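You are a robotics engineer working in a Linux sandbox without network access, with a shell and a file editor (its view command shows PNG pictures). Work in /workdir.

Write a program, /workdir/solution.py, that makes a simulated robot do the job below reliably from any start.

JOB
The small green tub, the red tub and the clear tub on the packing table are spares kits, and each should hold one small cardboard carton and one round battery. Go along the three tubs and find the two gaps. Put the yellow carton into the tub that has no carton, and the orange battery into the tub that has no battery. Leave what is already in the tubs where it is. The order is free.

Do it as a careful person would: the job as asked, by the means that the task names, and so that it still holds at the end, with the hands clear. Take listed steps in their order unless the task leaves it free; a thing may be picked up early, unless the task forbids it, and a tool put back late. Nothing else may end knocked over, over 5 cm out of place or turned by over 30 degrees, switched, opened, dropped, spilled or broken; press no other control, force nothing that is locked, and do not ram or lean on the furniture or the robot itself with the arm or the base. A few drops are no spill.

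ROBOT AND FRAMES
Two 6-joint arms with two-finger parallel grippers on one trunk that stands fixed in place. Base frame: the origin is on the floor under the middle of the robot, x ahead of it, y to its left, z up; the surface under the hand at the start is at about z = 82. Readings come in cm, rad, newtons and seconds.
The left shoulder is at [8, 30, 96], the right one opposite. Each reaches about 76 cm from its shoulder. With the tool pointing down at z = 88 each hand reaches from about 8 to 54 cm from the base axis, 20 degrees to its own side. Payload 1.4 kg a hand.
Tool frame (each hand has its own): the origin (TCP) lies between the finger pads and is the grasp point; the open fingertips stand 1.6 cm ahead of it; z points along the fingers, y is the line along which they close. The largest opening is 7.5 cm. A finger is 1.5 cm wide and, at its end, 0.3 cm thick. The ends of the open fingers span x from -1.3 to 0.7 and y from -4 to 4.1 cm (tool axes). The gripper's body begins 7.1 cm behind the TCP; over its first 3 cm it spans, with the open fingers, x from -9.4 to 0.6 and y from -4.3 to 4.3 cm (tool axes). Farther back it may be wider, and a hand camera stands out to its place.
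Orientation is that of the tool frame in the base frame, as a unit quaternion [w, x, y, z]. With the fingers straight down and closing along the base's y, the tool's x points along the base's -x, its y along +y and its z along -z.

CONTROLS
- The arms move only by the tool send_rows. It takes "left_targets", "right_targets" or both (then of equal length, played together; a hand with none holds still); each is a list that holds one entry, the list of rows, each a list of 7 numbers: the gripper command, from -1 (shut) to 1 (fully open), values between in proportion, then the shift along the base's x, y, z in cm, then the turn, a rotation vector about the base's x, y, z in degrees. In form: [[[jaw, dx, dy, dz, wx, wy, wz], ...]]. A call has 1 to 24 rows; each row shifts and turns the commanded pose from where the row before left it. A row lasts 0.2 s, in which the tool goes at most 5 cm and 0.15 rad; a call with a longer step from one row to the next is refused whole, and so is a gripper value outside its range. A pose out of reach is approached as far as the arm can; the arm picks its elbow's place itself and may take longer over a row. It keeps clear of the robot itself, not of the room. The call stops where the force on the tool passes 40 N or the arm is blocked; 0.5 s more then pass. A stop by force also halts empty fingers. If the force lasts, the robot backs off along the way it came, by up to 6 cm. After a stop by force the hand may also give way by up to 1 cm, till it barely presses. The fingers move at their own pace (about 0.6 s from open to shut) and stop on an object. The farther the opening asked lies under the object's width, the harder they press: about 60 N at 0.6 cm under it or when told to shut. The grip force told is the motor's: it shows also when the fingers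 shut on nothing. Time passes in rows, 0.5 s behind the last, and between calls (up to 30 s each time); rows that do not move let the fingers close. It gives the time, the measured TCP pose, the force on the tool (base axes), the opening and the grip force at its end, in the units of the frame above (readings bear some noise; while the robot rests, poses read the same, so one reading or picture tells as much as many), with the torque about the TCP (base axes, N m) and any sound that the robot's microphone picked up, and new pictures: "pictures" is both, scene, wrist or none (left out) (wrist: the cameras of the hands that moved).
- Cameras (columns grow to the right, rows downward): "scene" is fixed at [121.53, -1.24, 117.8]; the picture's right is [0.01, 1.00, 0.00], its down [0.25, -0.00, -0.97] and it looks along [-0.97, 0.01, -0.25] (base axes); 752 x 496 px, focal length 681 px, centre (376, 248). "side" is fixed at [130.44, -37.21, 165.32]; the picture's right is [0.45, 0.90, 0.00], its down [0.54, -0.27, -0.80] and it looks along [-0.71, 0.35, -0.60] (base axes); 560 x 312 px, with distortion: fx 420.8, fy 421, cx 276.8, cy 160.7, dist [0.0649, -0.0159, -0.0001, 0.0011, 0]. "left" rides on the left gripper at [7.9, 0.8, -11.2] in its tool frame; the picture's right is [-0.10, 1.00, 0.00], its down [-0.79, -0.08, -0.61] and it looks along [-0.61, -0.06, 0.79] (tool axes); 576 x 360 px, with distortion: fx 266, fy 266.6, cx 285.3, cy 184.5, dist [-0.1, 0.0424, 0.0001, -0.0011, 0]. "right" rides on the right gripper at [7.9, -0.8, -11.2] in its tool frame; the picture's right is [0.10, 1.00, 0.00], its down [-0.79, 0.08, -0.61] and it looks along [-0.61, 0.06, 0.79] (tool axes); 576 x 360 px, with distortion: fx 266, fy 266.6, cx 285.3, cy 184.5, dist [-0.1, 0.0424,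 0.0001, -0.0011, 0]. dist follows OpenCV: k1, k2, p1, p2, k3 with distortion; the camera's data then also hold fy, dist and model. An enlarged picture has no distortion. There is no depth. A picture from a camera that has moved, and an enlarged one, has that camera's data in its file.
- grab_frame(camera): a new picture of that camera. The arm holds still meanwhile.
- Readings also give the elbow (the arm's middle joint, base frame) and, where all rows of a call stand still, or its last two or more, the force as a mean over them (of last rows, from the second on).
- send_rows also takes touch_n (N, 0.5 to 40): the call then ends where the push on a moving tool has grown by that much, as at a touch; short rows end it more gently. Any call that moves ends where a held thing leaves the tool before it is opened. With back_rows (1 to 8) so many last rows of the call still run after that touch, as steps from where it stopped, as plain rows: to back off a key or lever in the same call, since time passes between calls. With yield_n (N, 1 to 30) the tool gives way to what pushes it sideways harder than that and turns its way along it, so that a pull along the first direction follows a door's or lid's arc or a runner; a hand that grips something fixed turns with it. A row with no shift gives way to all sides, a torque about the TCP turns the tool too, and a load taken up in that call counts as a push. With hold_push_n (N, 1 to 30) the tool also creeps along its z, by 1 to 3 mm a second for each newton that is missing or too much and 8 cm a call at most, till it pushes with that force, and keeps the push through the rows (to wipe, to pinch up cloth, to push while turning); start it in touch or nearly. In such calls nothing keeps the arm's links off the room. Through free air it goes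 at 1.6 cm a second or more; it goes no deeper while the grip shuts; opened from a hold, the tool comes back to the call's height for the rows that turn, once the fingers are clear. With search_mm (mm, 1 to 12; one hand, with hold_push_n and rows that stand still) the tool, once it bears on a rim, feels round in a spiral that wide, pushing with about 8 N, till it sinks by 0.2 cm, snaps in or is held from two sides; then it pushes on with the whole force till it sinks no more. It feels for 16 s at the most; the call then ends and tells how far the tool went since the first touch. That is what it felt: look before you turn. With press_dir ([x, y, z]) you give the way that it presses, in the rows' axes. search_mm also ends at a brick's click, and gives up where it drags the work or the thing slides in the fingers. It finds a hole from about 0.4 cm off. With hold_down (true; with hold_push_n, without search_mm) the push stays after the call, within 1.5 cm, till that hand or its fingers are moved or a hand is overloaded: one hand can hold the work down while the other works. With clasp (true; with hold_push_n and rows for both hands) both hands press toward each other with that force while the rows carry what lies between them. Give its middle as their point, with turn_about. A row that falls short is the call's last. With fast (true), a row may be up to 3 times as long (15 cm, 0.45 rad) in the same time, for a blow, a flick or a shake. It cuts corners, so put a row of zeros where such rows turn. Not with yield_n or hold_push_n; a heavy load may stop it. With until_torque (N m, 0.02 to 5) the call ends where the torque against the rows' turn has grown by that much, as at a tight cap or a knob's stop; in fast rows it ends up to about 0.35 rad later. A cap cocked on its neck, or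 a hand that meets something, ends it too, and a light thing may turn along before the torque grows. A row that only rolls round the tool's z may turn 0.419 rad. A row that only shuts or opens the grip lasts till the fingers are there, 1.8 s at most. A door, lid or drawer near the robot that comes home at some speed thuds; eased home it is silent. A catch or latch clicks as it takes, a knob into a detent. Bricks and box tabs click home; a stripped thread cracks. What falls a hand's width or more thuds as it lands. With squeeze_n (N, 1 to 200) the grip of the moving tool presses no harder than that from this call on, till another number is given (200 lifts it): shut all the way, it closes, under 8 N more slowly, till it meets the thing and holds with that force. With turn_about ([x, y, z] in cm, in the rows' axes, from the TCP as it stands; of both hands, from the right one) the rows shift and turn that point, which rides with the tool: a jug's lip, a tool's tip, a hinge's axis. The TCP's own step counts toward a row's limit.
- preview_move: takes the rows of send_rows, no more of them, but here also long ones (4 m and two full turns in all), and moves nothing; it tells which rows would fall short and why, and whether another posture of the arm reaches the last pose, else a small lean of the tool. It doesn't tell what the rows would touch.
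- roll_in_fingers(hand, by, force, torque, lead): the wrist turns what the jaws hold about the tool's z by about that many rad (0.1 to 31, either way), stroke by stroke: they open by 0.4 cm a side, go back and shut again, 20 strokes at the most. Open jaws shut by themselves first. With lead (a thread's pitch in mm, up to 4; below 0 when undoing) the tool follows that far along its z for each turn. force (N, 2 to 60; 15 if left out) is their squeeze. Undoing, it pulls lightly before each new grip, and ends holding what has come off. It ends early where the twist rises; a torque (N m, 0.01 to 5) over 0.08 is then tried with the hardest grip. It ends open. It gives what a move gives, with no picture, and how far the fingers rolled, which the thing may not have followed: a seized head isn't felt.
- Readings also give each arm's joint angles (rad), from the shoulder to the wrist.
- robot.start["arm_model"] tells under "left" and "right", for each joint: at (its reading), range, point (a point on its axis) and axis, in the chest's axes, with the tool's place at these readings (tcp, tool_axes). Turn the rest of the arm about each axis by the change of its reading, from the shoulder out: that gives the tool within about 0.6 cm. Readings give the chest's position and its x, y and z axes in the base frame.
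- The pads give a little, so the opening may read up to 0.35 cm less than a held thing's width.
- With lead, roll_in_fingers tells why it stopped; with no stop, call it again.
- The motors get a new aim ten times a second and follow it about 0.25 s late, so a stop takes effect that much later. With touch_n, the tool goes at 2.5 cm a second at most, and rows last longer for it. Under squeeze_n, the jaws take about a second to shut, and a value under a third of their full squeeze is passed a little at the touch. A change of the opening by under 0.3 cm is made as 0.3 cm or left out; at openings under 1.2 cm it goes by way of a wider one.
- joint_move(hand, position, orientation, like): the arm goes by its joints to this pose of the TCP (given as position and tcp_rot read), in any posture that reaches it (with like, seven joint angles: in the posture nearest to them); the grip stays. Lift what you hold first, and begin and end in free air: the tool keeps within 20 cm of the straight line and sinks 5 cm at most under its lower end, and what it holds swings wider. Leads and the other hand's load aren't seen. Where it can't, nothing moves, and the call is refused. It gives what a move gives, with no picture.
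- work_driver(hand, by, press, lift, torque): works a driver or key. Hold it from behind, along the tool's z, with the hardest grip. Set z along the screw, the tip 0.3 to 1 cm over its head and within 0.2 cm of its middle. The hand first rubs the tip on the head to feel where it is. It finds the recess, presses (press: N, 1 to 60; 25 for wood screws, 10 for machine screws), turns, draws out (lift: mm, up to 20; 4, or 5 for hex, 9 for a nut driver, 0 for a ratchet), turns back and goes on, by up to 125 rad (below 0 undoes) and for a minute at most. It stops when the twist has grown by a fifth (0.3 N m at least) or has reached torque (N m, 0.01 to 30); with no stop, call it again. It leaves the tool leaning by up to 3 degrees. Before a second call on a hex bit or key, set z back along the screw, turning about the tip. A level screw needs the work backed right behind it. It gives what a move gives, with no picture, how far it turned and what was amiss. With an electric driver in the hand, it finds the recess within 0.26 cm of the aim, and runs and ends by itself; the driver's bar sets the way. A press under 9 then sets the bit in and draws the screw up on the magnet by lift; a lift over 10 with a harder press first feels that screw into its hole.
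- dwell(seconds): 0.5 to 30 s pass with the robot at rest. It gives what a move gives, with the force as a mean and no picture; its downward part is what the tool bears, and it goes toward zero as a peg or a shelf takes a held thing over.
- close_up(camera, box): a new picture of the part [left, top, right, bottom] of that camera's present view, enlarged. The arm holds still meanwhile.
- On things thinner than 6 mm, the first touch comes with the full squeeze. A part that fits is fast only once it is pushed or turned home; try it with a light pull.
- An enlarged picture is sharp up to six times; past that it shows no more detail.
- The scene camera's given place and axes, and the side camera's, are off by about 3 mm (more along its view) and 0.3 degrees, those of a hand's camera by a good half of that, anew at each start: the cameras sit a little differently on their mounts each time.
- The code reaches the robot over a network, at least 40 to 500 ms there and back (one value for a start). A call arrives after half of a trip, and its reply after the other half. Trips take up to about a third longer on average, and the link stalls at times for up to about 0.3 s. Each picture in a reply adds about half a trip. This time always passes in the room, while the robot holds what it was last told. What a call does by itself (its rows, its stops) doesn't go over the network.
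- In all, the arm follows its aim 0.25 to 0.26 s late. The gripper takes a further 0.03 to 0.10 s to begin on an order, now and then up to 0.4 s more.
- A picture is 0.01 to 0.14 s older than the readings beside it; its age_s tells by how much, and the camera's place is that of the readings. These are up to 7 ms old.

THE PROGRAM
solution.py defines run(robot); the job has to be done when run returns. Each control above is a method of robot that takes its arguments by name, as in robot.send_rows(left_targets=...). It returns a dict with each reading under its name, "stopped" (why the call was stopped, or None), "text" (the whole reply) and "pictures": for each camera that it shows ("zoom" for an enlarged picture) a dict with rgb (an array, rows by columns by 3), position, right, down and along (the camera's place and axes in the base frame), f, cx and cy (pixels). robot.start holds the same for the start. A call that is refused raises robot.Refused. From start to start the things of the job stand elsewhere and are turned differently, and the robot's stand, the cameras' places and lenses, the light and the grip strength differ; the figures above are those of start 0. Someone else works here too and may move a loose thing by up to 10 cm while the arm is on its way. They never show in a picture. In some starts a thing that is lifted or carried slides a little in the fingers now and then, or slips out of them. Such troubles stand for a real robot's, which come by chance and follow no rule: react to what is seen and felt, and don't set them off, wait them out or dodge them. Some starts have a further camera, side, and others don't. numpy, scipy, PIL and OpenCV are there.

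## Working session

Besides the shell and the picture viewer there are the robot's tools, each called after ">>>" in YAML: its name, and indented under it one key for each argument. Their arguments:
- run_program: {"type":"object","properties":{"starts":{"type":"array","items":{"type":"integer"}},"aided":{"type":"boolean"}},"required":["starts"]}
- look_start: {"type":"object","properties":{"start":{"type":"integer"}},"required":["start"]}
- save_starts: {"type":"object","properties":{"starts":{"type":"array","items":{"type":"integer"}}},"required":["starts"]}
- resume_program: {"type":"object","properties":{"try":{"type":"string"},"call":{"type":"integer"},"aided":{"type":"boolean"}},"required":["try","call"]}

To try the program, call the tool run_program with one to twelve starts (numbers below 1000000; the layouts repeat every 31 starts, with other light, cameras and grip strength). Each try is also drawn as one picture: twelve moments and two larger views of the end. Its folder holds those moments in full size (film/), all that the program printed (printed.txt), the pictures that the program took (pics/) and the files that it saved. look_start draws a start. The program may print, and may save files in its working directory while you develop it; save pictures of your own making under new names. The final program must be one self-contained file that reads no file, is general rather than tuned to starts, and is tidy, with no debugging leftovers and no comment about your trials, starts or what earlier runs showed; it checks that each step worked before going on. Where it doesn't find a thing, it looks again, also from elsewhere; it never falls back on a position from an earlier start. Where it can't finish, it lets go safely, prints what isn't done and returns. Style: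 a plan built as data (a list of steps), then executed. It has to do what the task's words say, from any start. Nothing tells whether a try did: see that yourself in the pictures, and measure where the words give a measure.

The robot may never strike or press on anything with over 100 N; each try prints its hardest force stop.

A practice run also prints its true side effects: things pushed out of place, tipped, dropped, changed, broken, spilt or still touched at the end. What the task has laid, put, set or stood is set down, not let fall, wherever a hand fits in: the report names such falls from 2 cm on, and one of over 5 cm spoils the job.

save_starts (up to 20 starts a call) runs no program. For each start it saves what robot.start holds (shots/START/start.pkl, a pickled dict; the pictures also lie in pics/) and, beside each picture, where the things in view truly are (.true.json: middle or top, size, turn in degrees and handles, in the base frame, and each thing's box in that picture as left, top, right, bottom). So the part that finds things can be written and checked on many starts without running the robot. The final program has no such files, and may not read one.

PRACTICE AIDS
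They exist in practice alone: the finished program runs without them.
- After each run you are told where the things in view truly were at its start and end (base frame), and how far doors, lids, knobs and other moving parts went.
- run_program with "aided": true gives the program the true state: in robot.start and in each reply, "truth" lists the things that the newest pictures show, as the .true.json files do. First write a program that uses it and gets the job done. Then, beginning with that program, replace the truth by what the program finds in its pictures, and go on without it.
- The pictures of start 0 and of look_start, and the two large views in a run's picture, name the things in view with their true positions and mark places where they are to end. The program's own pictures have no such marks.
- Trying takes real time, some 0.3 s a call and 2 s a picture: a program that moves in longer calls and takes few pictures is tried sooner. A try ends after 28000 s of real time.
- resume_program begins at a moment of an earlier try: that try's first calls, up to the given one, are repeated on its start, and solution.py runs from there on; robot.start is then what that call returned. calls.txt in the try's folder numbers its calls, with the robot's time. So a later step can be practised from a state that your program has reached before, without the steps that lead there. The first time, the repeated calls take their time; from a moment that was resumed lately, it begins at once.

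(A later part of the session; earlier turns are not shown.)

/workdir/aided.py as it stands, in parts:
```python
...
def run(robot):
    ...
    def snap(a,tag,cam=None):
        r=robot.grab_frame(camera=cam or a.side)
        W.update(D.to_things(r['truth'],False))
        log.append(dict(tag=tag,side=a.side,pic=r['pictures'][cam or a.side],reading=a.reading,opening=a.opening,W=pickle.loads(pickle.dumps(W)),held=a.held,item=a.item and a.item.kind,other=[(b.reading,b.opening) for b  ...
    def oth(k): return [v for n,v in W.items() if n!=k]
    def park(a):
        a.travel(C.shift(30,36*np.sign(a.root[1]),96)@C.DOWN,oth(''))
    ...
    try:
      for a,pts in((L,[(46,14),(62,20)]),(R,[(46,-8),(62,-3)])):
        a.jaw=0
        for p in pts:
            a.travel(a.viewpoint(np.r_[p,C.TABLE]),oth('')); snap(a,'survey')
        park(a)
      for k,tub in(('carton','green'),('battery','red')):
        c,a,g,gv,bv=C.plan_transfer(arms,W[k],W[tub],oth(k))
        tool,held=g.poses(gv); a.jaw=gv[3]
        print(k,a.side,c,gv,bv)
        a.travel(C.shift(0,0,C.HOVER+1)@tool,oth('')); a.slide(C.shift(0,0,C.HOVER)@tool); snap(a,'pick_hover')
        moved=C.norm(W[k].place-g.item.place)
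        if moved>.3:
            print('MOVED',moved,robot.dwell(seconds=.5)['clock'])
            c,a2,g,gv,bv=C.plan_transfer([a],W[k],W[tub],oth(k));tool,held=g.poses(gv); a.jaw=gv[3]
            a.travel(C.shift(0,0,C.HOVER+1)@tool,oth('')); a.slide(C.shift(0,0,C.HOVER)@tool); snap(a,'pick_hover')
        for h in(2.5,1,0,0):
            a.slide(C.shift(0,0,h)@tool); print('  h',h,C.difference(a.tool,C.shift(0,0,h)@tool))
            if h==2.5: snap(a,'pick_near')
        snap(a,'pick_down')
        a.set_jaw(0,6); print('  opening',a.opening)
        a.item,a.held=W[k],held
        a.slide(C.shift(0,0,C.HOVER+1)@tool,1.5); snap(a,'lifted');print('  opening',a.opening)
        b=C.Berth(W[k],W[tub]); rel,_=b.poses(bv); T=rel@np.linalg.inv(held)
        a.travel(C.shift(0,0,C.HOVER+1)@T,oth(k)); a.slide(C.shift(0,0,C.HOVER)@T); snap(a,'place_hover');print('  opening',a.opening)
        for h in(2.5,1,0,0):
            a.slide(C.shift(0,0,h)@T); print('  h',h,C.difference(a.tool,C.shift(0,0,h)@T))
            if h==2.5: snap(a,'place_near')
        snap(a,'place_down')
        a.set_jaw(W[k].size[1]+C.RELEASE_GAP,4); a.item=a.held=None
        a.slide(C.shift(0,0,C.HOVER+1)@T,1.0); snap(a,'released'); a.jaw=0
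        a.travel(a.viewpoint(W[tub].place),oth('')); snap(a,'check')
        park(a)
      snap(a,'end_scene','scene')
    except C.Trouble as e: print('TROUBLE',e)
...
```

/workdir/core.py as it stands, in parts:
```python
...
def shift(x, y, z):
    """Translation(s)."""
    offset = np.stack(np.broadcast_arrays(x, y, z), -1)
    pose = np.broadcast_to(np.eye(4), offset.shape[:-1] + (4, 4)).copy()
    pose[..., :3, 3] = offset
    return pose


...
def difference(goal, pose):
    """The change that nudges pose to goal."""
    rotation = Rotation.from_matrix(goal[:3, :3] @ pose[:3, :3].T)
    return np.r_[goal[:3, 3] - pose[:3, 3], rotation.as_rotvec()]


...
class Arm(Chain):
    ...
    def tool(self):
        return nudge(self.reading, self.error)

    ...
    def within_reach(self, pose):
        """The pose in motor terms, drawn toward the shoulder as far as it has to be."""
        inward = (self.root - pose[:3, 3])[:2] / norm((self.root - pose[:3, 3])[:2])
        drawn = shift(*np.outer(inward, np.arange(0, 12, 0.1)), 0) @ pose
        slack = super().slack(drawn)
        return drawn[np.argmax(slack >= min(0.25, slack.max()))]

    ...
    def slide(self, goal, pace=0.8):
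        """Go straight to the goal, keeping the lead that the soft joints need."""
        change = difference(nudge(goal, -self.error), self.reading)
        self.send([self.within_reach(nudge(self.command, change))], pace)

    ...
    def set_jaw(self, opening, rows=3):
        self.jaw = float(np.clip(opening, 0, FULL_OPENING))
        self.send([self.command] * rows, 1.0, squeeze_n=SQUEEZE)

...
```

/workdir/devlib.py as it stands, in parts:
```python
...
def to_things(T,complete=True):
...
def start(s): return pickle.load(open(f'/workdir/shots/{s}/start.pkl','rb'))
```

>>> run_program:
  starts: [26,29]
  aided: true

```text
start 26: the program ran to its end; ended at 206 s after 150 calls; force stops 0; side effects: none; picture: runs/006_start26/film.png
truly, at the start (base frame, cm): valve carton middle [56.4, -7.1, 83.4], turned -145.0 degrees; finished badge tub middle [66.0, -13.0, 83.7], turned 90.0 degrees; rechargeable cell middle [44.1, 12.2, 82.7], turned 160.0 degrees; weak valve tub middle [66.0, 5.0, 84.0], turned 90.0 degrees; postal scale on button middle [53.7, -29.5, 85.6], slid to -0.0 (shut 0.0, open 0.2); postal scale tare button middle [53.7, -44.5, 85.6], slid to -0.0 (shut 0.0, open 0.2); rechargeable cell middle [59.6, 20.0, 83.1], turned 90.0 degrees; postal scale middle [63.0, -37.0, 83.7], turned -90.0 degrees; food box middle [64.0, 20.0, 85.0], turned -180.0 degrees; scale pan middle [66.5, -37.0, 86.6], slid to -0.0 (shut -0.2, open 0.8); valve carton middle [66.5, 20.0, 83.8], turned 90.0 degrees; rechargeable cell middle [66.0, -10.0, 83.1], turned 90.0 degrees; valve carton middle [63.5, 5.0, 83.8], turned 90.0 degrees; packed mailer middle [56.0, -62.0, 83.5], turned -86.0 degrees; upper die middle [79.5, 27.0, 93.9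], slid to 5.5 (shut -0.2, open 5.7); badge drawer middle [62.2, 58.7, 69.8], slid to 0.0 (shut 0.0, open 33.6)
truly, at the end (base frame, cm): valve carton middle [56.4, -7.1, 83.4], turned -145.0 degrees; finished badge tub middle [66.0, -13.0, 83.7], turned 90.0 degrees; rechargeable cell middle [42.6, 13.6, 82.7], turned -30.0 degrees; weak valve tub middle [66.0, 5.0, 84.0], turned 90.0 degrees; postal scale on button middle [53.7, -29.5, 85.6], slid to -0.0 (shut 0.0, open 0.2); rechargeable cell middle [59.6, 20.0, 83.1], turned 90.0 degrees; postal scale tare button middle [53.7, -44.5, 85.6], slid to -0.0 (shut 0.0, open 0.2); food box middle [64.0, 20.0, 85.0], turned -180.0 degrees; valve carton middle [63.5, 5.0, 83.8], turned 90.0 degrees; postal scale middle [63.0, -37.0, 83.7], turned -90.0 degrees; valve carton middle [66.5, 20.0, 83.8], turned 90.0 degrees; scale pan middle [66.5, -37.0, 86.6], slid to -0.0 (shut -0.2, open 0.8); mailer drawer middle [62.2, 0.0, 69.8], slid to 0.0 (shut 0.0, open 33.6); rechargeable cell middle [66.0, -10.0, 83.1], turned 90.0 degrees; packed mailer middle [56.0, -62.0, 83.5], turned -86.0 degrees; upper die middle [79.5, 27.0, 93.9], slid to 5.5 (shut -0.2, open 5.7)
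truly, parts that move: postal scale on button slides from 0 (shut) to 2 (open) mm: -0 at the start, -0 to -0 on the way, -0 at the end; postal scale tare button slides from 0 (shut) to 2 (open) mm: -0 at the start, -0 to -0 on the way, -0 at the end; scale pan slides from -2 (shut) to 8 (open) mm: -0 at the start, -0 to -0 on the way, -0 at the end; upper die slides from -2 (shut) to 57 (open) mm: 55 at the start, 55 to 55 on the way, 55 at the end; badge drawer slides from 0 (shut) to 336 (open) mm: 0 at the start, 0 to 0 on the way, 0 at the end; mailer drawer slides from 0 (shut) to 336 (open) mm: 0 at the start, 0 to 0 on the way, 0 at the end; stationery drawer slides from 0 (shut) to 336 (open) mm: 0 at the start, 0 to 0 on the way, 0 at the end
(0, 0, 0, 0, 20) stall [ 0.48  0.22 -0.05 -0.07] z -0.07 -> -0.12 open 1.33 up 1.33 [([43.8, 12.5, 85.5], 3)] tip [43.66 12.59 84.9 ]
(0, 0, 0, 0.25, 20) stall [ 0.68  0.21 -0.06 -0.1 ] z 0.22 -> 0.21 open 1.29 TROUBLE stopped in row 4 (left hand): the held thing left the tool; the commanded pose is now the measured one
(0, 0, 0, 0.5, 20) stall [0.62 0.4  0.42] z 1.42 -> 1.68 open 0.0 up 0.0 [([43.7, 13.4, 82.7], 0)] tip [44.22 13.06 87.26]
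(0, 0.3, 0, 0, 20) stall [0.4  0.26 0.23] z 0.23 -> 0.16 open 1.33 up 1.33 [([43.6, 13.4, 85.9], 6)] tip [43.77 13.49 85.91]
(0, 0.55, 0, 0, 20) stall [ 0.51  0.45 -0.04 -0.08] z -0.08 -> -0.14 open 1.29 up 1.26 [([43.3, 13.7, 84.8], 6)] tip [43.19 13.86 85.27]
(1.3, 0.3, 0, 0, 20) stall [0.68 0.27 0.22] z 0.22 -> 0.21 open 1.33 up 1.33 [([43.6, 13.1, 85.7], 5)] tip [44.24 14.33 85.61]
(0, 0.3, 0.2, 0, 20) stall [0.35 0.22 0.17] z 0.17 -> -0.01 open 1.36 up 1.36 [([45.5, 12.2, 86.6], 1)] tip [45.54 12.36 86.48]
(0, 0.3, 0.2, 0, 60) stall [0.47 0.22 0.16] z 0.16 -> 0.09 open 1.29 up 1.22 [([43.6, 13.1, 86.0], 11)] tip [43.58 13.22 86.01]
(-1.3, 0.3, 0, 0, 20) stall [0.3  0.25 0.24] z 0.24 -> 0.20 open 1.33 up 1.33 [([43.2, 13.3, 86.2], 87)] tip [42.61 12.02 86.02]
(0, 0, 0, 0, 60) stall [0.54 0.43 0.41] z 0.41 -> 0.36 open 1.29 TROUBLE stopped in row 4 (left hand): the held thing left the tool; the commanded pose is now the measured one

start 29: the program ran to its end; ended at 168 s after 156 calls; force stops 0; side effects: none; picture: runs/006_start29/film.png
truly, at the start (base frame, cm): valve carton middle [49.9, -11.0, 83.4], turned -126.0 degrees; finished badge tub middle [61.0, -3.0, 83.7], turned 90.0 degrees; rechargeable cell middle [41.3, 19.2, 82.7], turned 40.0 degrees; weak valve tub middle [61.0, 15.0, 84.0], turned 90.0 degrees; postal scale tare button middle [48.7, -34.5, 85.6], slid to -0.0 (shut 0.0, open 0.2); postal scale on button middle [48.7, -19.5, 85.6], slid to -0.0 (shut 0.0, open 0.2); rechargeable cell middle [54.6, 30.0, 83.1], turned 90.0 degrees; postal scale middle [58.0, -27.0, 83.7], turned -90.0 degrees; food box middle [59.0, 30.0, 85.0], turned -180.0 degrees; scale pan middle [61.5, -27.0, 86.6], slid to -0.0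 (shut -0.2, open 0.8); valve carton middle [61.5, 30.0, 83.8], turned 90.0 degrees; valve carton middle [58.5, 15.0, 83.8], turned 90.0 degrees; packed mailer middle [51.0, -52.0, 83.5], turned -86.0 degrees; stationery drawer middle [57.2, -48.7, 69.8], slid to 0.0 (shut 0.0, open 33.6); mailer drawer middle [57.2, 10.0, 69.8], slid to 0.0 (shut 0.0, open 33.6); cd case middle [67.5, -52.0, 85.6], turned -93.0 degrees
truly, at the end (base frame, cm): valve carton middle [49.9, -11.0, 83.4], turned -126.0 degrees; finished badge tub middle [61.0, -3.0, 83.7], turned 90.0 degrees; rechargeable cell middle [49.2, 20.3, 82.7], turned -4.0 degrees; weak valve tub middle [61.0, 15.0, 84.0], turned 90.0 degrees; postal scale tare button middle [48.7, -34.5, 85.6], slid to -0.0 (shut 0.0, open 0.2); valve carton middle [58.5, 15.0, 83.8], turned 90.0 degrees; rechargeable cell middle [54.6, 30.0, 83.1], turned 90.0 degrees; postal scale on button middle [48.7, -19.5, 85.6], slid to -0.0 (shut 0.0, open 0.2); food box middle [59.0, 30.0, 85.0], turned -180.0 degrees; valve carton middle [61.5, 30.0, 83.8], turned 90.0 degrees; postal scale middle [58.0, -27.0, 83.7], turned -90.0 degrees; scale pan middle [61.5, -27.0, 86.6], slid to -0.0 (shut -0.2, open 0.8); mailer drawer middle [57.2, 10.0, 69.8], slid to 0.0 (shut 0.0, open 33.6); rechargeable cell middle [61.0, 0.0, 83.1], turned 90.0 degrees; packed mailer middle [51.0, -52.0, 83.5], turned -86.0 degrees; upper die middle [74.5, 37.0, 93.9], slid to 5.5 (shut -0.2, open 5.7)
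truly, parts that move: postal scale tare button slides from 0 (shut) to 2 (open) mm: -0 at the start, -0 to -0 on the way, -0 at the end; postal scale on button slides from 0 (shut) to 2 (open) mm: -0 at the start, -0 to -0 on the way, -0 at the end; scale pan slides from -2 (shut) to 8 (open) mm: -0 at the start, -0 to -0 on the way, -0 at the end; stationery drawer slides from 0 (shut) to 336 (open) mm: 0 at the start, 0 to 0 on the way, 0 at the end; mailer drawer slides from 0 (shut) to 336 (open) mm: 0 at the start, 0 to 0 on the way, 0 at the end; upper die slides from -2 (shut) to 57 (open) mm: 55 at the start, 55 to 55 on the way, 55 at the end
(0, 0, 0, 0, 20) stall [ 0.51  0.25 -0.03 -0.06] z -0.06 -> -0.04 open 1.31 up 1.31 [([40.9, 19.5, 85.9], 2)] tip [40.81 19.38 85.33]
(0, 0, 0, 0.25, 20) stall [ 0.62  0.1   0.   -0.04] z 0.70 -> 0.44 open 1.3 up 1.3 [([41.5, 19.3, 86.8], 2)] tip [41.57 19.16 86.57]
(0, 0, 0, 0.5, 20) stall [ 0.51  0.1  -0.02 -0.06] z 0.80 -> 0.75 open 1.28 TROUBLE stopped in row 4 (left hand): the held thing left the tool; the commanded pose is now the measured one
(0, 0.3, 0, 0, 20) stall [ 0.62  0.09 -0.03 -0.04] z -0.04 -> -0.08 open 1.3 up 1.3 [([41.2, 19.5, 85.9], 1)] tip [41.1  19.43 85.46]
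(0, 0.55, 0, 0, 20) stall [ 0.65  0.23 -0.04 -0.06] z -0.06 -> -0.15 open 1.3 up 1.28 [([43.1, 20.5, 85.7], 134)] tip [42.98 20.25 85.55]
(1.3, 0.3, 0, 0, 20) stall [ 0.6   0.11 -0.   -0.03] z -0.03 -> -0.09 open 1.3 up 1.3 [([43.8, 20.7, 85.8], 136)] tip [44.03 19.38 85.31]
(0, 0.3, 0.2, 0, 20) stall [0.67 0.15 0.07 0.05] z 0.05 -> -0.17 open 1.33 up 1.33 [([44.7, 20.7, 85.7], 134)] tip [44.59 20.76 85.41]
(0, 0.3, 0.2, 0, 60) stall [0.57 0.25 0.09 0.04] z 0.04 -> -0.16 open 1.3 up 1.3 [([46.2, 20.8, 85.6], 136)] tip [46.04 20.72 85.25]
(-1.3, 0.3, 0, 0, 20) stall [ 0.65  0.21 -0.   -0.04] z -0.04 -> -0.08 open 1.3 up 1.3 [([47.4, 20.7, 85.5], 89)] tip [47.07 22.19 85.15]
(0, 0, 0, 0, 60) stall [ 0.58  0.08  0.   -0.02] z -0.02 -> -0.02 open 1.26 up 1.26 [([48.3, 20.7, 85.4], 89)] tip [47.95 20.98 84.73]
```

```bash
cd /workdir; python3 - <<'E'
s=open('aided.py').read()
s=s.replace('''        snap(a,'pick_down')
        a.set_jaw(0,6); print('  opening',a.opening)
        a.item,a.held=W[k],held
        a.slide(C.shift(0,0,C.HOVER+1)@tool,1.5); snap(a,'lifted');print('  opening',a.opening)''','''        if k=='battery':
            a.send([C.shift(0,0,-.9)@a.command],.5); print('  pressed',a.tool[2,3]-tool[2,3]); a.set_jaw(1.9,3); a.send([C.shift(0,0,-.3)@a.command],.5); print('  pressed',a.tool[2,3]-tool[2,3])
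        snap(a,'pick_down')
        a.set_jaw(0,6); print('  opening',a.opening)
        a.item,a.held=W[k],held
        a.send([a.within_reach(C.shift(0,0,C.HOVER+1.5)@tool)],1.5); snap(a,'lifted');print('  opening',a.opening)''')
s=s.replace("gv[3]\n        print","max(gv[3],3.4)\n        print").replace("a.jaw=gv[3]\n","a.jaw=max(gv[3],3.4)\n")
s=s.replace("    def oth(k)","""    moves=[]
    for a in arms:
        def wrap(a=a,f=a.send):
            def send(poses,pace,**k):
                b=a.reading; c=a.command; f(poses,pace,**k); moves.append((a.side,b,c,poses,a.reading,a.item and a.item.kind))
            a.send=send
        wrap()
    def oth(k)""")
s=s.replace("        r=robot.grab_frame(camera=cam or a.side)\n        W.update(D.to_things(r['truth'],False))","""        r=robot.grab_frame(camera=cam or a.side)
        TR.update({(t['name'],tuple(t['centre'])):t for t in r['truth'] if 'tub' in t['name'] or 'food' in t['name']})
        N=D.to_things(list(TR.values())+r['truth'],False)
        if a.item: N.pop(a.item.kind,None)
        W.update(N)""").replace("log=[]","log=[];TR={(t['name'],tuple(t['centre'])):t for t in robot.start['truth'] if 'tub' in t['name'] or 'food' in t['name']}")
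s=s.replace("other=[(b.reading,b.opening) for b in arms]))\n    moves","truth=r['truth'],other=[(b.reading,b.opening) for b in arms]))\n    moves")
s+="    pickle.dump(moves,open('moves.pkl','wb'))\n"
s=s.replace("print('  h',h,C.difference(a.tool,C.shift(0,0,h)@tool))","pass").replace("print('  h',h,C.difference(a.tool,C.shift(0,0,h)@T))","pass")
open('aided.py','w').write(s)
E
cp aided.py solution.py; cat > ends.py <<'E'
import sys,glob
for d in sorted(glob.glob(f'/workdir/runs/{sys.argv[1]}_*')): print(d); print(open(d+'/printed.txt').read())
E
```

```text
(no output)
```

>>> run_program:
  starts: [1,6,14,20,23,28,36,53]
  aided: true

```text
start 1: the program ran to its end; ended at 100 s after 69 calls; force stops 0; side effects: none; picture: runs/007_start1/film.png
truly, at the start (base frame, cm): valve carton middle [50.6, -10.1, 83.4], turned -120.0 degrees; finished badge tub middle [60.1, 1.5, 83.7], turned -163.0 degrees; rechargeable cell middle [47.8, 19.5, 82.7], turned 115.0 degrees; weak valve tub middle [66.0, 15.0, 84.0], turned 90.0 degrees; postal scale tare button middle [53.7, -34.5, 85.6], slid to -0.0 (shut 0.0, open 0.2); postal scale on button middle [53.7, -19.5, 85.6], slid to -0.0 (shut 0.0, open 0.2); rechargeable cell middle [59.6, 30.0, 83.1], turned 90.0 degrees; postal scale middle [63.0, -27.0, 83.7], turned -90.0 degrees; food box middle [64.0, 30.0, 85.0], turned -180.0 degrees; valve carton middle [66.5, 30.0, 83.8], turned 90.0 degrees; scale pan middle [66.5, -27.0, 86.6], slid to -0.0 (shut -0.2, open 0.8); packed mailer middle [56.0, -52.0, 83.5], turned -86.0 degrees; valve carton middle [63.5, 15.0, 83.8], turned 90.0 degrees; rechargeable cell middle [57.2, 0.6, 83.1], turned -163.0 degrees; stationery drawer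 middle [62.2, -48.7, 69.8], slid to 0.0 (shut 0.0, open 33.6); mailer drawer middle [62.2, 10.0, 69.8], slid to 0.0 (shut 0.0, open 33.6)
truly, at the end (base frame, cm): valve carton middle [61.3, 2.3, 83.8], turned -165.0 degrees; finished badge tub middle [60.1, 1.5, 83.7], turned -163.0 degrees; rechargeable cell middle [68.4, 17.9, 83.1], turned 76.0 degrees; weak valve tub middle [66.0, 15.0, 84.0], turned 90.0 degrees; postal scale tare button middle [53.7, -34.5, 85.6], slid to -0.0 (shut 0.0, open 0.2); postal scale on button middle [53.7, -19.5, 85.6], slid to -0.0 (shut 0.0, open 0.2); rechargeable cell middle [59.6, 30.0, 83.1], turned 90.0 degrees; packed mailer middle [56.0, -52.0, 83.5], turned -86.0 degrees; food box middle [64.0, 30.0, 85.0], turned -180.0 degrees; postal scale middle [63.0, -27.0, 83.7], turned -90.0 degrees; scale pan middle [66.5, -27.0, 86.6], slid to -0.0 (shut -0.2, open 0.8); valve carton middle [66.5, 30.0, 83.8], turned 90.0 degrees; valve carton middle [63.3, 15.0, 83.8], turned 90.0 degrees; self inking stamp middle [54.0, -70.0, 85.7], turned -90.0 degrees; stationery drawer middle [62.2, -48.7, 69.8], slid to 0.0 (shut 0.0, open 33.6)
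truly, parts that move: postal scale tare button slides from 0 (shut) to 2 (open) mm: -0 at the start, -0 to -0 on the way, -0 at the end; postal scale on button slides from 0 (shut) to 2 (open) mm: -0 at the start, -0 to -0 on the way, -0 at the end; scale pan slides from -2 (shut) to 8 (open) mm: -0 at the start, -0 to -0 on the way, -0 at the end; stationery drawer slides from 0 (shut) to 336 (open) mm: 0 at the start, 0 to 0 on the way, 0 at the end; mailer drawer slides from 0 (shut) to 336 (open) mm: 0 at the start, 0 to 0 on the way, 0 at the end; upper die slides from -2 (shut) to 57 (open) mm: 55 at the start, 55 to 55 on the way, 55 at the end; sealer arm turns from 14 (shut) to 0 (open) degrees: 14 at the start, 14 to 14 on the way, 14 at the end; label printer print button slides from 0 (shut) to 2 (open) mm: -0 at the start, -0 to -0 on the way, -0 at the end
carton left 1.3833025589945027 [-0.47  0.58  0.    4.44] [-1.54  0.01  1.57  0.    0.31  0.2 ]
  opening 2.77
  opening 2.74
  opening 2.74
battery left 4.185307516440091 [ 1.27  0.24 -0.05  3.03] [-2.58 -2.7  -3.36 -0.52  0.13  0.2 ]
  pressed 0.04240058198347185
  pressed 0.03240058198348095
  opening 1.32
  opening 1.32
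  opening 1.32

start 6: the program ran to its end; ended at 39 s after 22 calls; force stops 1, the hardest at 40 N; side effects: none; picture: runs/007_start6/film.png
truly, at the start (base frame, cm): valve carton middle [58.8, 1.1, 83.4], turned 118.0 degrees; finished badge tub middle [69.9, -0.3, 83.7], turned 85.0 degrees; rechargeable cell middle [56.1, 10.2, 82.7], turned 14.0 degrees; weak valve tub middle [71.0, 15.0, 84.0], turned 90.0 degrees; postal scale tare button middle [58.7, -34.5, 85.6], slid to -0.0 (shut 0.0, open 0.2); postal scale on button middle [58.7, -19.5, 85.6], slid to -0.0 (shut 0.0, open 0.2); rechargeable cell middle [64.6, 30.0, 83.1], turned 90.0 degrees; postal scale middle [68.0, -27.0, 83.7], turned -90.0 degrees; food box middle [69.0, 30.0, 85.0], turned -180.0 degrees; packed mailer middle [61.0, -52.0, 83.5], turned -86.0 degrees; scale pan middle [71.5, -27.0, 86.6], slid to -0.0 (shut -0.2, open 0.8); valve carton middle [71.5, 30.0, 83.8], turned 90.0 degrees; valve carton middle [68.5, 15.0, 83.8], turned 90.0 degrees; stationery drawer middle [67.2, -48.7, 69.8], slid to 0.0 (shut 0.0, open 33.6); mailer drawer middle [67.2, 10.0, 69.8], slid to 0.0 (shut 0.0, open 33.6); rechargeable cell middle [70.2, 2.7, 83.1], turned 85.0 degrees
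truly, at the end (base frame, cm): valve carton middle [53.2, 3.8, 83.4], turned -109.0 degrees; finished badge tub middle [69.9, -0.3, 83.7], turned 85.0 degrees; rechargeable cell middle [56.1, 10.2, 82.7], turned 14.0 degrees; weak valve tub middle [71.0, 15.0, 84.0], turned 90.0 degrees; rechargeable cell middle [70.2, 2.7, 83.1], turned 85.0 degrees; valve carton middle [68.5, 15.0, 83.8], turned 90.0 degrees; mailer drawer middle [67.2, 10.0, 69.8], slid to 0.0 (shut 0.0, open 33.6); postal scale on button middle [58.7, -19.5, 85.6], slid to -0.0 (shut 0.0, open 0.2); rechargeable cell middle [64.6, 30.0, 83.1], turned 90.0 degrees; food box middle [69.0, 30.0, 85.0], turned -180.0 degrees; valve carton middle [71.5, 30.0, 83.8], turned 90.0 degrees; postal scale middle [68.0, -27.0, 83.7], turned -90.0 degrees; scale pan middle [71.5, -27.0, 86.6], slid to -0.0 (shut -0.2, open 0.8); postal scale tare button middle [58.7, -34.5, 85.6], slid to -0.0 (shut 0.0, open 0.2)
truly, parts that move: postal scale tare button slides from 0 (shut) to 2 (open) mm: -0 at the start, -0 to -0 on the way, -0 at the end; postal scale on button slides from 0 (shut) to 2 (open) mm: -0 at the start, -0 to -0 on the way, -0 at the end; scale pan slides from -2 (shut) to 8 (open) mm: -0 at the start, -0 to -0 on the way, -0 at the end; stationery drawer slides from 0 (shut) to 336 (open) mm: 0 at the start, 0 to 0 on the way, 0 at the end; mailer drawer slides from 0 (shut) to 336 (open) mm: 0 at the start, 0 to 0 on the way, 0 at the end; upper die slides from -2 (shut) to 57 (open) mm: 55 at the start, 55 to 55 on the way, 55 at the end; sealer arm turns from 14 (shut) to 0 (open) degrees: 14 at the start, 14 to 14 on the way, 14 at the end
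carton right 5.702757161959503 [-0.83  0.64 -0.12  4.74] [-1.47  0.06 -1.6  -0.1   0.52  0.51]
MOVED 6.074537019394972 29.1
TROUBLE stopped in row 3 (right hand): the force on the tool passed its limit at 40 N (the readings are from after the stop); the commanded pose is now the measured one

start 14: the program ran to its end; ended at 109 s after 68 calls; force stops 0; side effects: none; picture: runs/007_start14/film.png
truly, at the start (base frame, cm): valve carton middle [41.6, -2.7, 83.4], turned 145.0 degrees; finished badge tub middle [57.5, -15.9, 83.7], turned 84.0 degrees; rechargeable cell middle [54.5, 12.8, 82.7], turned -91.0 degrees; weak valve tub middle [61.0, 5.0, 84.0], turned 90.0 degrees; postal scale on button middle [48.7, -29.5, 85.6], slid to -0.0 (shut 0.0, open 0.2); postal scale tare button middle [48.7, -44.5, 85.6], slid to -0.0 (shut 0.0, open 0.2); rechargeable cell middle [54.6, 20.0, 83.1], turned 90.0 degrees; postal scale middle [58.0, -37.0, 83.7], turned -90.0 degrees; food box middle [59.0, 20.0, 85.0], turned -180.0 degrees; scale pan middle [61.5, -37.0, 86.6], slid to -0.0 (shut -0.2, open 0.8); valve carton middle [61.5, 20.0, 83.8], turned 90.0 degrees; rechargeable cell middle [57.8, -12.9, 83.1], turned 84.0 degrees; valve carton middle [58.5, 5.0, 83.8], turned 90.0 degrees; packed mailer middle [51.0, -62.0, 83.5], turned -86.0 degrees; upper die middle [74.5, 27.0, 93.9], slid to 5.5 (shut -0.2, open 5.7); badge drawer middle [57.2, 58.7, 69.8], slid to 0.0 (shut 0.0, open 33.6)
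truly, at the end (base frame, cm): valve carton middle [56.9, -18.1, 83.8], turned 86.0 degrees; finished badge tub middle [57.5, -15.9, 83.7], turned 84.0 degrees; rechargeable cell middle [54.5, 12.8, 82.7], turned -91.0 degrees; weak valve tub middle [61.6, 5.1, 84.0], turned 88.0 degrees; postal scale on button middle [48.7, -29.5, 85.6], slid to -0.0 (shut 0.0, open 0.2); postal scale tare button middle [48.7, -44.5, 85.6], slid to -0.0 (shut 0.0, open 0.2); postal scale middle [58.0, -37.0, 83.7], turned -90.0 degrees; rechargeable cell middle [54.7, 20.2, 83.1], turned 89.0 degrees; scale pan middle [61.5, -37.0, 86.6], slid to -0.0 (shut -0.2, open 0.8); food box middle [59.1, 20.1, 85.0], turned 179.0 degrees; packed mailer middle [51.0, -62.0, 83.5], turned -86.0 degrees; valve carton middle [61.6, 20.1, 83.8], turned 89.0 degrees; rechargeable cell middle [57.8, -12.9, 83.1], turned 84.0 degrees; valve carton middle [59.0, 5.4, 83.8], turned 88.0 degrees; stationery drawer middle [57.2, -58.7, 69.8], slid to 0.0 (shut 0.0, open 33.6)
truly, parts that move: postal scale on button slides from 0 (shut) to 2 (open) mm: -0 at the start, -0 to -0 on the way, -0 at the end; postal scale tare button slides from 0 (shut) to 2 (open) mm: -0 at the start, -0 to -0 on the way, -0 at the end; scale pan slides from -2 (shut) to 8 (open) mm: -0 at the start, -0 to -0 on the way, -0 at the end; upper die slides from -2 (shut) to 57 (open) mm: 55 at the start, 55 to 55 on the way, 55 at the end; badge drawer slides from 0 (shut) to 336 (open) mm: 0 at the start, 0 to 0 on the way, 0 at the end; mailer drawer slides from 0 (shut) to 336 (open) mm: 0 at the start, 0 to 0 on the way, 0 at the end; badge press lever turns from 55 (shut) to 0 (open) degrees: 55 at the start, 55 to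 55 on the way, 55 at the end; stationery drawer slides from 0 (shut) to 336 (open) mm: 0 at the start, 0 to 0 on the way, 0 at the end
carton right 0.8629647261902814 [0.04 0.36 0.01 4.67] [-2.51 -0.01 -1.57 -0.    0.    0.2 ]
  opening 2.75
  opening 2.75
  opening 2.72
battery left 15.536786249078807 [-0.32  0.17 -0.17  3.42] [-4.21 -1.04  1.72 -0.36  0.41  0.21]
  pressed 2.4478459732203817
  pressed 2.52784597322038
  opening 0.0
  opening 0.0
  opening 0.0

start 20: the program ran to its end; ended at 113 s after 74 calls; force stops 0; side effects: none; picture: runs/007_start20/film.png
truly, at the start (base frame, cm): valve carton middle [43.9, -11.4, 83.4], turned 0.0 degrees; finished badge tub middle [58.5, -14.8, 83.7], turned 11.0 degrees; rechargeable cell middle [39.1, 18.9, 82.7], turned -37.0 degrees; weak valve tub middle [61.0, 5.0, 84.0], turned 90.0 degrees; postal scale on button middle [48.7, -29.5, 85.6], slid to -0.0 (shut 0.0, open 0.2); postal scale tare button middle [48.7, -44.5, 85.6], slid to -0.0 (shut 0.0, open 0.2); rechargeable cell middle [54.6, 20.0, 83.1], turned 90.0 degrees; postal scale middle [58.0, -37.0, 83.7], turned -90.0 degrees; food box middle [59.0, 20.0, 85.0], turned -180.0 degrees; scale pan middle [61.5, -37.0, 86.6], slid to -0.0 (shut -0.2, open 0.8); valve carton middle [61.5, 20.0, 83.8], turned 90.0 degrees; rechargeable cell middle [61.4, -14.2, 83.1], turned 11.0 degrees; valve carton middle [58.5, 5.0, 83.8], turned 90.0 degrees; packed mailer middle [51.0, -62.0, 83.5], turned -86.0 degrees; upper die middle [74.5, 27.0, 93.9], slid to 5.5 (shut -0.2, open 5.7); stationery drawer middle [57.2, -58.7, 69.8], slid to 0.0 (shut 0.0, open 33.6)
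truly, at the end (base frame, cm): valve carton middle [57.6, -14.6, 83.8], turned 13.0 degrees; finished badge tub middle [58.5, -14.8, 83.7], turned 11.0 degrees; rechargeable cell middle [64.7, 5.4, 83.1], turned -159.0 degrees; weak valve tub middle [60.9, 5.0, 84.0], turned 90.0 degrees; postal scale on button middle [48.7, -29.5, 85.6], slid to -0.0 (shut 0.0, open 0.2); postal scale tare button middle [48.7, -44.5, 85.6], slid to -0.0 (shut 0.0, open 0.2); postal scale middle [58.0, -37.0, 83.7], turned -90.0 degrees; rechargeable cell middle [54.6, 20.0, 83.1], turned 90.0 degrees; scale pan middle [61.5, -37.0, 86.6], slid to -0.0 (shut -0.2, open 0.8); food box middle [59.0, 20.0, 85.0], turned -180.0 degrees; packed mailer middle [51.0, -62.0, 83.5], turned -86.0 degrees; valve carton middle [61.5, 20.0, 83.8], turned 90.0 degrees; rechargeable cell middle [61.4, -14.2, 83.1], turned 11.0 degrees; valve carton middle [58.0, 4.7, 83.8], turned 90.0 degrees; stationery drawer middle [57.2, -58.7, 69.8], slid to 0.0 (shut 0.0, open 33.6)
truly, parts that move: postal scale on button slides from 0 (shut) to 2 (open) mm: -0 at the start, -0 to -0 on the way, -0 at the end; postal scale tare button slides from 0 (shut) to 2 (open) mm: -0 at the start, -0 to -0 on the way, -0 at the end; scale pan slides from -2 (shut) to 8 (open) mm: -0 at the start, -0 to -0 on the way, -0 at the end; upper die slides from -2 (shut) to 57 (open) mm: 55 at the start, 55 to 55 on the way, 55 at the end; stationery drawer slides from 0 (shut) to 336 (open) mm: 0 at the start, 0 to 0 on the way, 0 at the end; mailer drawer slides from 0 (shut) to 336 (open) mm: 0 at the start, 0 to 0 on the way, 0 at the end; badge press lever turns from 55 (shut) to 0 (open) degrees: 55 at the start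, 55 to 55 on the way, 55 at the end; sealer arm turns from 14 (shut) to 0 (open) degrees: 14 at the start, 14 to 14 on the way, 14 at the end
carton right 0.9503722474552397 [-0.11  0.25 -0.04  5.  ] [-0.91  0.    1.57 -0.   -0.21  0.2 ]
MOVED 6.726812023536855 30.4
  opening 2.72
  opening 2.72
  opening 2.72
battery left 1.3458266122311906 [-0.14  0.33 -0.04  3.04] [-3.98 -1.52  1.91 -0.26  0.33  0.21]
  pressed -0.3513219717225269
  pressed -0.41132197172252916
  opening 1.3
  opening 1.3
  opening 1.3

start 23: the program ran to its end; ended at 65 s after 33 calls; force stops 1, the hardest at 40 N; side effects: done tub was pushed out of place; picture: runs/007_start23/film.png
truly, at the start (base frame, cm): valve carton middle [49.1, -13.4, 83.4], turned 9.0 degrees; finished badge tub middle [63.7, -7.5, 83.7], turned 75.0 degrees; rechargeable cell middle [51.5, 18.9, 82.7], turned -33.0 degrees; weak valve tub middle [71.0, 10.0, 84.0], turned 90.0 degrees; postal scale on button middle [58.7, -24.5, 85.6], slid to -0.0 (shut 0.0, open 0.2); postal scale tare button middle [58.7, -39.5, 85.6], slid to -0.0 (shut 0.0, open 0.2); rechargeable cell middle [64.6, 25.0, 83.1], turned 90.0 degrees; postal scale middle [68.0, -32.0, 83.7], turned -90.0 degrees; food box middle [69.0, 25.0, 85.0], turned -180.0 degrees; scale pan middle [71.5, -32.0, 86.6], slid to -0.0 (shut -0.2, open 0.8); valve carton middle [71.5, 25.0, 83.8], turned 90.0 degrees; packed mailer middle [61.0, -57.0, 83.5], turned -86.0 degrees; valve carton middle [68.5, 10.0, 83.8], turned 90.0 degrees; rechargeable cell middle [64.5, -4.6, 83.1], turned 75.0 degrees; stationery drawer middle [67.2, -53.7, 69.8], slid to 0.0 (shut 0.0, open 33.6); mailer drawer middle [67.2, 5.0, 69.8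], slid to 0.0 (shut 0.0, open 33.6)
truly, at the end (base frame, cm): valve carton middle [64.3, -8.0, 83.4], turned -104.0 degrees; finished badge tub middle [72.6, -4.5, 83.7], turned 111.0 degrees; rechargeable cell middle [51.5, 18.9, 82.7], turned -33.0 degrees; weak valve tub middle [71.0, 10.0, 84.0], turned 90.0 degrees; rechargeable cell middle [71.2, -2.0, 83.1], turned 110.0 degrees; postal scale on button middle [58.7, -24.5, 85.6], slid to -0.0 (shut 0.0, open 0.2); valve carton middle [68.5, 10.0, 83.8], turned 90.0 degrees; postal scale middle [68.0, -32.0, 83.7], turned -90.0 degrees; scale pan middle [71.5, -32.0, 86.6], slid to -0.0 (shut -0.2, open 0.8); postal scale tare button middle [58.7, -39.5, 85.6], slid to -0.0 (shut 0.0, open 0.2); rechargeable cell middle [64.6, 25.0, 83.1], turned 90.0 degrees; food box middle [69.0, 25.0, 85.0], turned -180.0 degrees; valve carton middle [71.5, 25.0, 83.8], turned 90.0 degrees; bag sealer middle [90.3, 3.0, 86.4], turned -90.0 degrees; sealer arm middle [95.5, 6.5, 93.0], turned to 14.0 degrees (shut 14.0, open 0.0); sealer timer knob middle [100.2, 8.0, 88.3], turned to 75.0 degrees (shut 0.0, open 150.0)
truly, parts that move: postal scale on button slides from 0 (shut) to 2 (open) mm: -0 at the start, -0 to -0 on the way, -0 at the end; postal scale tare button slides from 0 (shut) to 2 (open) mm: -0 at the start, -0 to -0 on the way, -0 at the end; scale pan slides from -2 (shut) to 8 (open) mm: -0 at the start, -0 to -0 on the way, -0 at the end; stationery drawer slides from 0 (shut) to 336 (open) mm: 0 at the start, 0 to 0 on the way, 0 at the end; mailer drawer slides from 0 (shut) to 336 (open) mm: 0 at the start, 0 to 0 on the way, 0 at the end; upper die slides from -2 (shut) to 57 (open) mm: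 55 at the start, 55 to 55 on the way, 55 at the end; sealer arm turns from 14 (shut) to 0 (open) degrees: 14 at the start, 14 to 14 on the way, 14 at the end; label printer print button slides from 0 (shut) to 2 (open) mm: -0 at the start, -0 to -0 on the way, -0 at the end
carton right 1.294781831314831 [-0.19  0.5  -0.01  4.85] [-1.76  0.   -1.56 -0.    0.29  0.22]
  opening 2.75
  opening 2.71
  opening 2.71
TROUBLE stopped in row 1 (right hand): the force on the tool passed its limit at 40 N (the readings are from after the stop); the commanded pose is now the measured one

start 28: the program ran to its end; ended at 112 s after 68 calls; force stops 0; side effects: none; picture: runs/007_start28/film.png
truly, at the start (base frame, cm): valve carton middle [52.4, 3.0, 83.4], turned -134.0 degrees; finished badge tub middle [54.7, -10.2, 83.7], turned 45.0 degrees; rechargeable cell middle [47.0, 12.8, 82.7], turned 47.0 degrees; weak valve tub middle [66.0, 10.0, 84.0], turned 90.0 degrees; postal scale on button middle [53.7, -24.5, 85.6], slid to -0.0 (shut 0.0, open 0.2); postal scale tare button middle [53.7, -39.5, 85.6], slid to -0.0 (shut 0.0, open 0.2); rechargeable cell middle [59.6, 25.0, 83.1], turned 90.0 degrees; postal scale middle [63.0, -32.0, 83.7], turned -90.0 degrees; food box middle [64.0, 25.0, 85.0], turned -180.0 degrees; scale pan middle [66.5, -32.0, 86.6], slid to -0.0 (shut -0.2, open 0.8); valve carton middle [66.5, 25.0, 83.8], turned 90.0 degrees; rechargeable cell middle [56.8, -8.1, 83.1], turned 45.0 degrees; valve carton middle [63.5, 10.0, 83.8], turned 90.0 degrees; packed mailer middle [56.0, -57.0, 83.5], turned -86.0 degrees; stationery drawer middle [62.2, -53.7, 69.8], slid to 0.0 (shut 0.0, open 33.6); mailer drawer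 middle [62.2, 5.0, 69.8], slid to 0.0 (shut 0.0, open 33.6)
truly, at the end (base frame, cm): valve carton middle [53.8, -11.4, 83.8], turned -133.0 degrees; finished badge tub middle [54.7, -10.2, 83.7], turned 45.0 degrees; rechargeable cell middle [68.7, 12.4, 83.1], turned 69.0 degrees; weak valve tub middle [66.0, 10.0, 84.0], turned 90.0 degrees; postal scale tare button middle [53.7, -39.5, 85.6], slid to -0.0 (shut 0.0, open 0.2); postal scale on button middle [53.7, -24.5, 85.6], slid to -0.0 (shut 0.0, open 0.2); rechargeable cell middle [59.6, 25.0, 83.1], turned 90.0 degrees; postal scale middle [63.0, -32.0, 83.7], turned -90.0 degrees; packed mailer middle [56.0, -57.0, 83.5], turned -86.0 degrees; food box middle [64.0, 25.0, 85.0], turned -180.0 degrees; scale pan middle [66.5, -32.0, 86.6], slid to -0.0 (shut -0.2, open 0.8); valve carton middle [66.5, 25.0, 83.8], turned 90.0 degrees; rechargeable cell middle [56.8, -8.1, 83.1], turned 45.0 degrees; valve carton middle [63.5, 10.0, 83.8], turned 90.0 degrees; stationery drawer middle [62.2, -53.7, 69.8], slid to 0.0 (shut 0.0, open 33.6)
truly, parts that move: postal scale on button slides from 0 (shut) to 2 (open) mm: -0 at the start, -0 to -0 on the way, -0 at the end; postal scale tare button slides from 0 (shut) to 2 (open) mm: -0 at the start, -0 to -0 on the way, -0 at the end; scale pan slides from -2 (shut) to 8 (open) mm: -0 at the start, -0 to -0 on the way, -0 at the end; stationery drawer slides from 0 (shut) to 336 (open) mm: 0 at the start, 0 to 0 on the way, 0 at the end; mailer drawer slides from 0 (shut) to 336 (open) mm: 0 at the start, 0 to 0 on the way, 0 at the end; upper die slides from -2 (shut) to 57 (open) mm: 55 at the start, 55 to 55 on the way, 55 at the end; badge press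 lever turns from 55 (shut) to 0 (open) degrees: 55 at the start, 55 to 55 on the way, 55 at the end; sealer arm turns from 14 (shut) to 0 (open) degrees: 14 at the start, 14 to 14 on the way, 14 at the end
carton left 1.6485096481862316 [-0.88  0.63  0.03  4.45] [-1.23  0.02 -1.53 -0.02  0.12  0.2 ]
  opening 2.7
  opening 2.7
  opening 2.7
battery left 5.789748374297296 [1.27 0.49 0.08 3.08] [-2.81 -2.52 -3.47 -0.32  0.07  0.59]
  pressed -0.17271970164755146
  pressed -0.25271970164754975
  opening 1.3
  opening 1.3
  opening 1.3

start 36: the program ran to its end; ended at 136 s after 72 calls; force stops 0; side effects: none; picture: runs/007_start36/film.png
truly, at the start (base frame, cm): valve carton middle [40.5, -13.9, 83.4], turned 87.0 degrees; finished badge tub middle [58.9, -8.7, 83.7], turned -5.0 degrees; rechargeable cell middle [49.9, 8.9, 82.7], turned -73.0 degrees; weak valve tub middle [61.0, 10.0, 84.0], turned 90.0 degrees; postal scale on button middle [48.7, -24.5, 85.6], slid to -0.0 (shut 0.0, open 0.2); postal scale tare button middle [48.7, -39.5, 85.6], slid to -0.0 (shut 0.0, open 0.2); rechargeable cell middle [54.6, 25.0, 83.1], turned 90.0 degrees; postal scale middle [58.0, -32.0, 83.7], turned -90.0 degrees; food box middle [59.0, 25.0, 85.0], turned -180.0 degrees; scale pan middle [61.5, -32.0, 86.6], slid to -0.0 (shut -0.2, open 0.8); valve carton middle [61.5, 25.0, 83.8], turned 90.0 degrees; valve carton middle [58.5, 10.0, 83.8], turned 90.0 degrees; packed mailer middle [51.0, -57.0, 83.5], turned -86.0 degrees; rechargeable cell middle [61.9, -9.0, 83.1], turned -5.0 degrees; stationery drawer middle [57.2, -53.7, 69.8], slid to 0.0 (shut 0.0, open 33.6); mailer drawer middle [57.2, 5.0, 69.8], slid to 0.0 (shut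 0.0, open 33.6)
truly, at the end (base frame, cm): valve carton middle [57.0, -8.4, 83.8], turned 177.0 degrees; finished badge tub middle [58.9, -8.7, 83.7], turned -5.0 degrees; rechargeable cell middle [65.0, 11.4, 83.1], turned -161.0 degrees; weak valve tub middle [61.0, 10.0, 84.0], turned 90.0 degrees; postal scale tare button middle [48.7, -39.5, 85.6], slid to -0.0 (shut 0.0, open 0.2); postal scale on button middle [48.7, -24.5, 85.6], slid to -0.0 (shut 0.0, open 0.2); rechargeable cell middle [54.6, 25.0, 83.1], turned 90.0 degrees; postal scale middle [58.0, -32.0, 83.7], turned -90.0 degrees; packed mailer middle [51.0, -57.0, 83.5], turned -86.0 degrees; food box middle [59.0, 25.0, 85.0], turned -180.0 degrees; scale pan middle [61.5, -32.0, 86.6], slid to -0.0 (shut -0.2, open 0.8); valve carton middle [61.5, 25.0, 83.8], turned 90.0 degrees; valve carton middle [58.5, 10.0, 83.8], turned 90.0 degrees; stationery drawer middle [57.2, -53.7, 69.8], slid to 0.0 (shut 0.0, open 33.6); rechargeable cell middle [61.9, -9.0, 83.1], turned -5.0 degrees; cd case middle [67.5, -57.0, 85.6], turned -93.0 degrees
truly, parts that move: postal scale on button slides from 0 (shut) to 2 (open) mm: -0 at the start, -0 to -0 on the way, -0 at the end; postal scale tare button slides from 0 (shut) to 2 (open) mm: -0 at the start, -0 to -0 on the way, -0 at the end; scale pan slides from -2 (shut) to 8 (open) mm: -0 at the start, -0 to -0 on the way, -0 at the end; stationery drawer slides from 0 (shut) to 336 (open) mm: 0 at the start, 0 to 0 on the way, 0 at the end; mailer drawer slides from 0 (shut) to 336 (open) mm: 0 at the start, 0 to 0 on the way, 0 at the end; upper die slides from -2 (shut) to 57 (open) mm: 55 at the start, 55 to 55 on the way, 55 at the end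; badge press lever turns from 55 (shut) to 0 (open) degrees: 55 at the start, 55 to 55 on the way, 55 at the end; sealer arm turns from 14 (shut) to 0 (open) degrees: 14 at the start, 14 to 14 on the way, 14 at the end
carton right 0.9965353987091001 [-0.22  0.31 -0.02  4.56] [-2.17  0.01  1.57  0.   -0.19  0.21]
  opening 2.73
  opening 2.73
  opening 2.73
battery left 0.9975262184409326 [-0.    0.35  0.02  3.21] [-3.92 -1.43  1.88 -0.21  0.29  0.2 ]
MOVED 9.613012014972206 83.2
  pressed 0.002028620255714486
  pressed -0.12797137974428097
  opening 1.27
  opening 1.27
  opening 1.27

start 53: the program ran to its end; ended at 109 s after 72 calls; force stops 0; side effects: none; picture: runs/007_start53/film.png
truly, at the start (base frame, cm): valve carton middle [55.1, -9.2, 83.4], turned 111.0 degrees; finished badge tub middle [68.8, -13.9, 83.7], turned -112.0 degrees; rechargeable cell middle [58.6, 5.9, 82.7], turned 125.0 degrees; weak valve tub middle [71.0, 5.0, 84.0], turned 90.0 degrees; postal scale on button middle [58.7, -29.5, 85.6], slid to -0.0 (shut 0.0, open 0.2); postal scale tare button middle [58.7, -44.5, 85.6], slid to -0.0 (shut 0.0, open 0.2); rechargeable cell middle [64.6, 20.0, 83.1], turned 90.0 degrees; postal scale middle [68.0, -37.0, 83.7], turned -90.0 degrees; food box middle [69.0, 20.0, 85.0], turned -180.0 degrees; rechargeable cell middle [67.7, -16.7, 83.1], turned -112.0 degrees; scale pan middle [71.5, -37.0, 86.6], slid to -0.0 (shut -0.2, open 0.8); valve carton middle [71.5, 20.0, 83.8], turned 90.0 degrees; packed mailer middle [61.0, -62.0, 83.5], turned -86.0 degrees; valve carton middle [68.5, 5.0, 83.8], turned 90.0 degrees; stationery drawer middle [67.2, -58.7, 69.8], slid to 0.0 (shut 0.0, open 33.6);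 badge drawer middle [67.2, 58.7, 69.8], slid to 0.0 (shut 0.0, open 33.6)
truly, at the end (base frame, cm): valve carton middle [69.1, -12.8, 83.8], turned 72.0 degrees; finished badge tub middle [68.8, -13.9, 83.7], turned -112.0 degrees; rechargeable cell middle [67.6, 8.5, 83.1], turned 93.0 degrees; weak valve tub middle [69.6, 6.8, 84.0], turned 88.0 degrees; postal scale on button middle [58.7, -29.5, 85.6], slid to -0.0 (shut 0.0, open 0.2); postal scale tare button middle [58.7, -44.5, 85.6], slid to -0.0 (shut 0.0, open 0.2); postal scale middle [68.0, -37.0, 83.7], turned -90.0 degrees; rechargeable cell middle [64.6, 20.0, 83.1], turned 90.0 degrees; packed mailer middle [61.0, -62.0, 83.5], turned -86.0 degrees; scale pan middle [71.5, -37.0, 86.6], slid to -0.0 (shut -0.2, open 0.8); food box middle [69.0, 20.0, 85.0], turned -180.0 degrees; rechargeable cell middle [67.7, -16.7, 83.1], turned -112.0 degrees
truly, parts that move: postal scale on button slides from 0 (shut) to 2 (open) mm: -0 at the start, -0 to -0 on the way, -0 at the end; postal scale tare button slides from 0 (shut) to 2 (open) mm: -0 at the start, -0 to -0 on the way, -0 at the end; scale pan slides from -2 (shut) to 8 (open) mm: -0 at the start, -0 to -0 on the way, -0 at the end; stationery drawer slides from 0 (shut) to 336 (open) mm: 0 at the start, 0 to 0 on the way, 0 at the end; badge drawer slides from 0 (shut) to 336 (open) mm: 0 at the start, 0 to 0 on the way, 0 at the end; mailer drawer slides from 0 (shut) to 336 (open) mm: 0 at the start, 0 to 0 on the way, 0 at the end; upper die slides from -2 (shut) to 57 (open) mm: 55 at the start, 55 to 55 on the way, 55 at the end; badge press lever turns from 55 (shut) to 0 (open) degrees: 55 at the start, 55 to 55 on the way, 55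 at the end
carton right 1.955982419891635 [-0.21  0.61  0.09  4.51] [-1.12  0.01  1.55  0.    0.43  0.2 ]
MOVED 9.128526715741154 28.4
  opening 2.73
  opening 2.71
  opening 2.73
battery left 16.25766086083947 [-1.3   0.47 -0.16  3.02] [ 2.15 -3.07  3.14 -0.22 -0.32  0.2 ]
  pressed 0.46606033999272256
  pressed 0.38606033999271006
  opening 1.32
  opening 1.32
  opening 1.32
```

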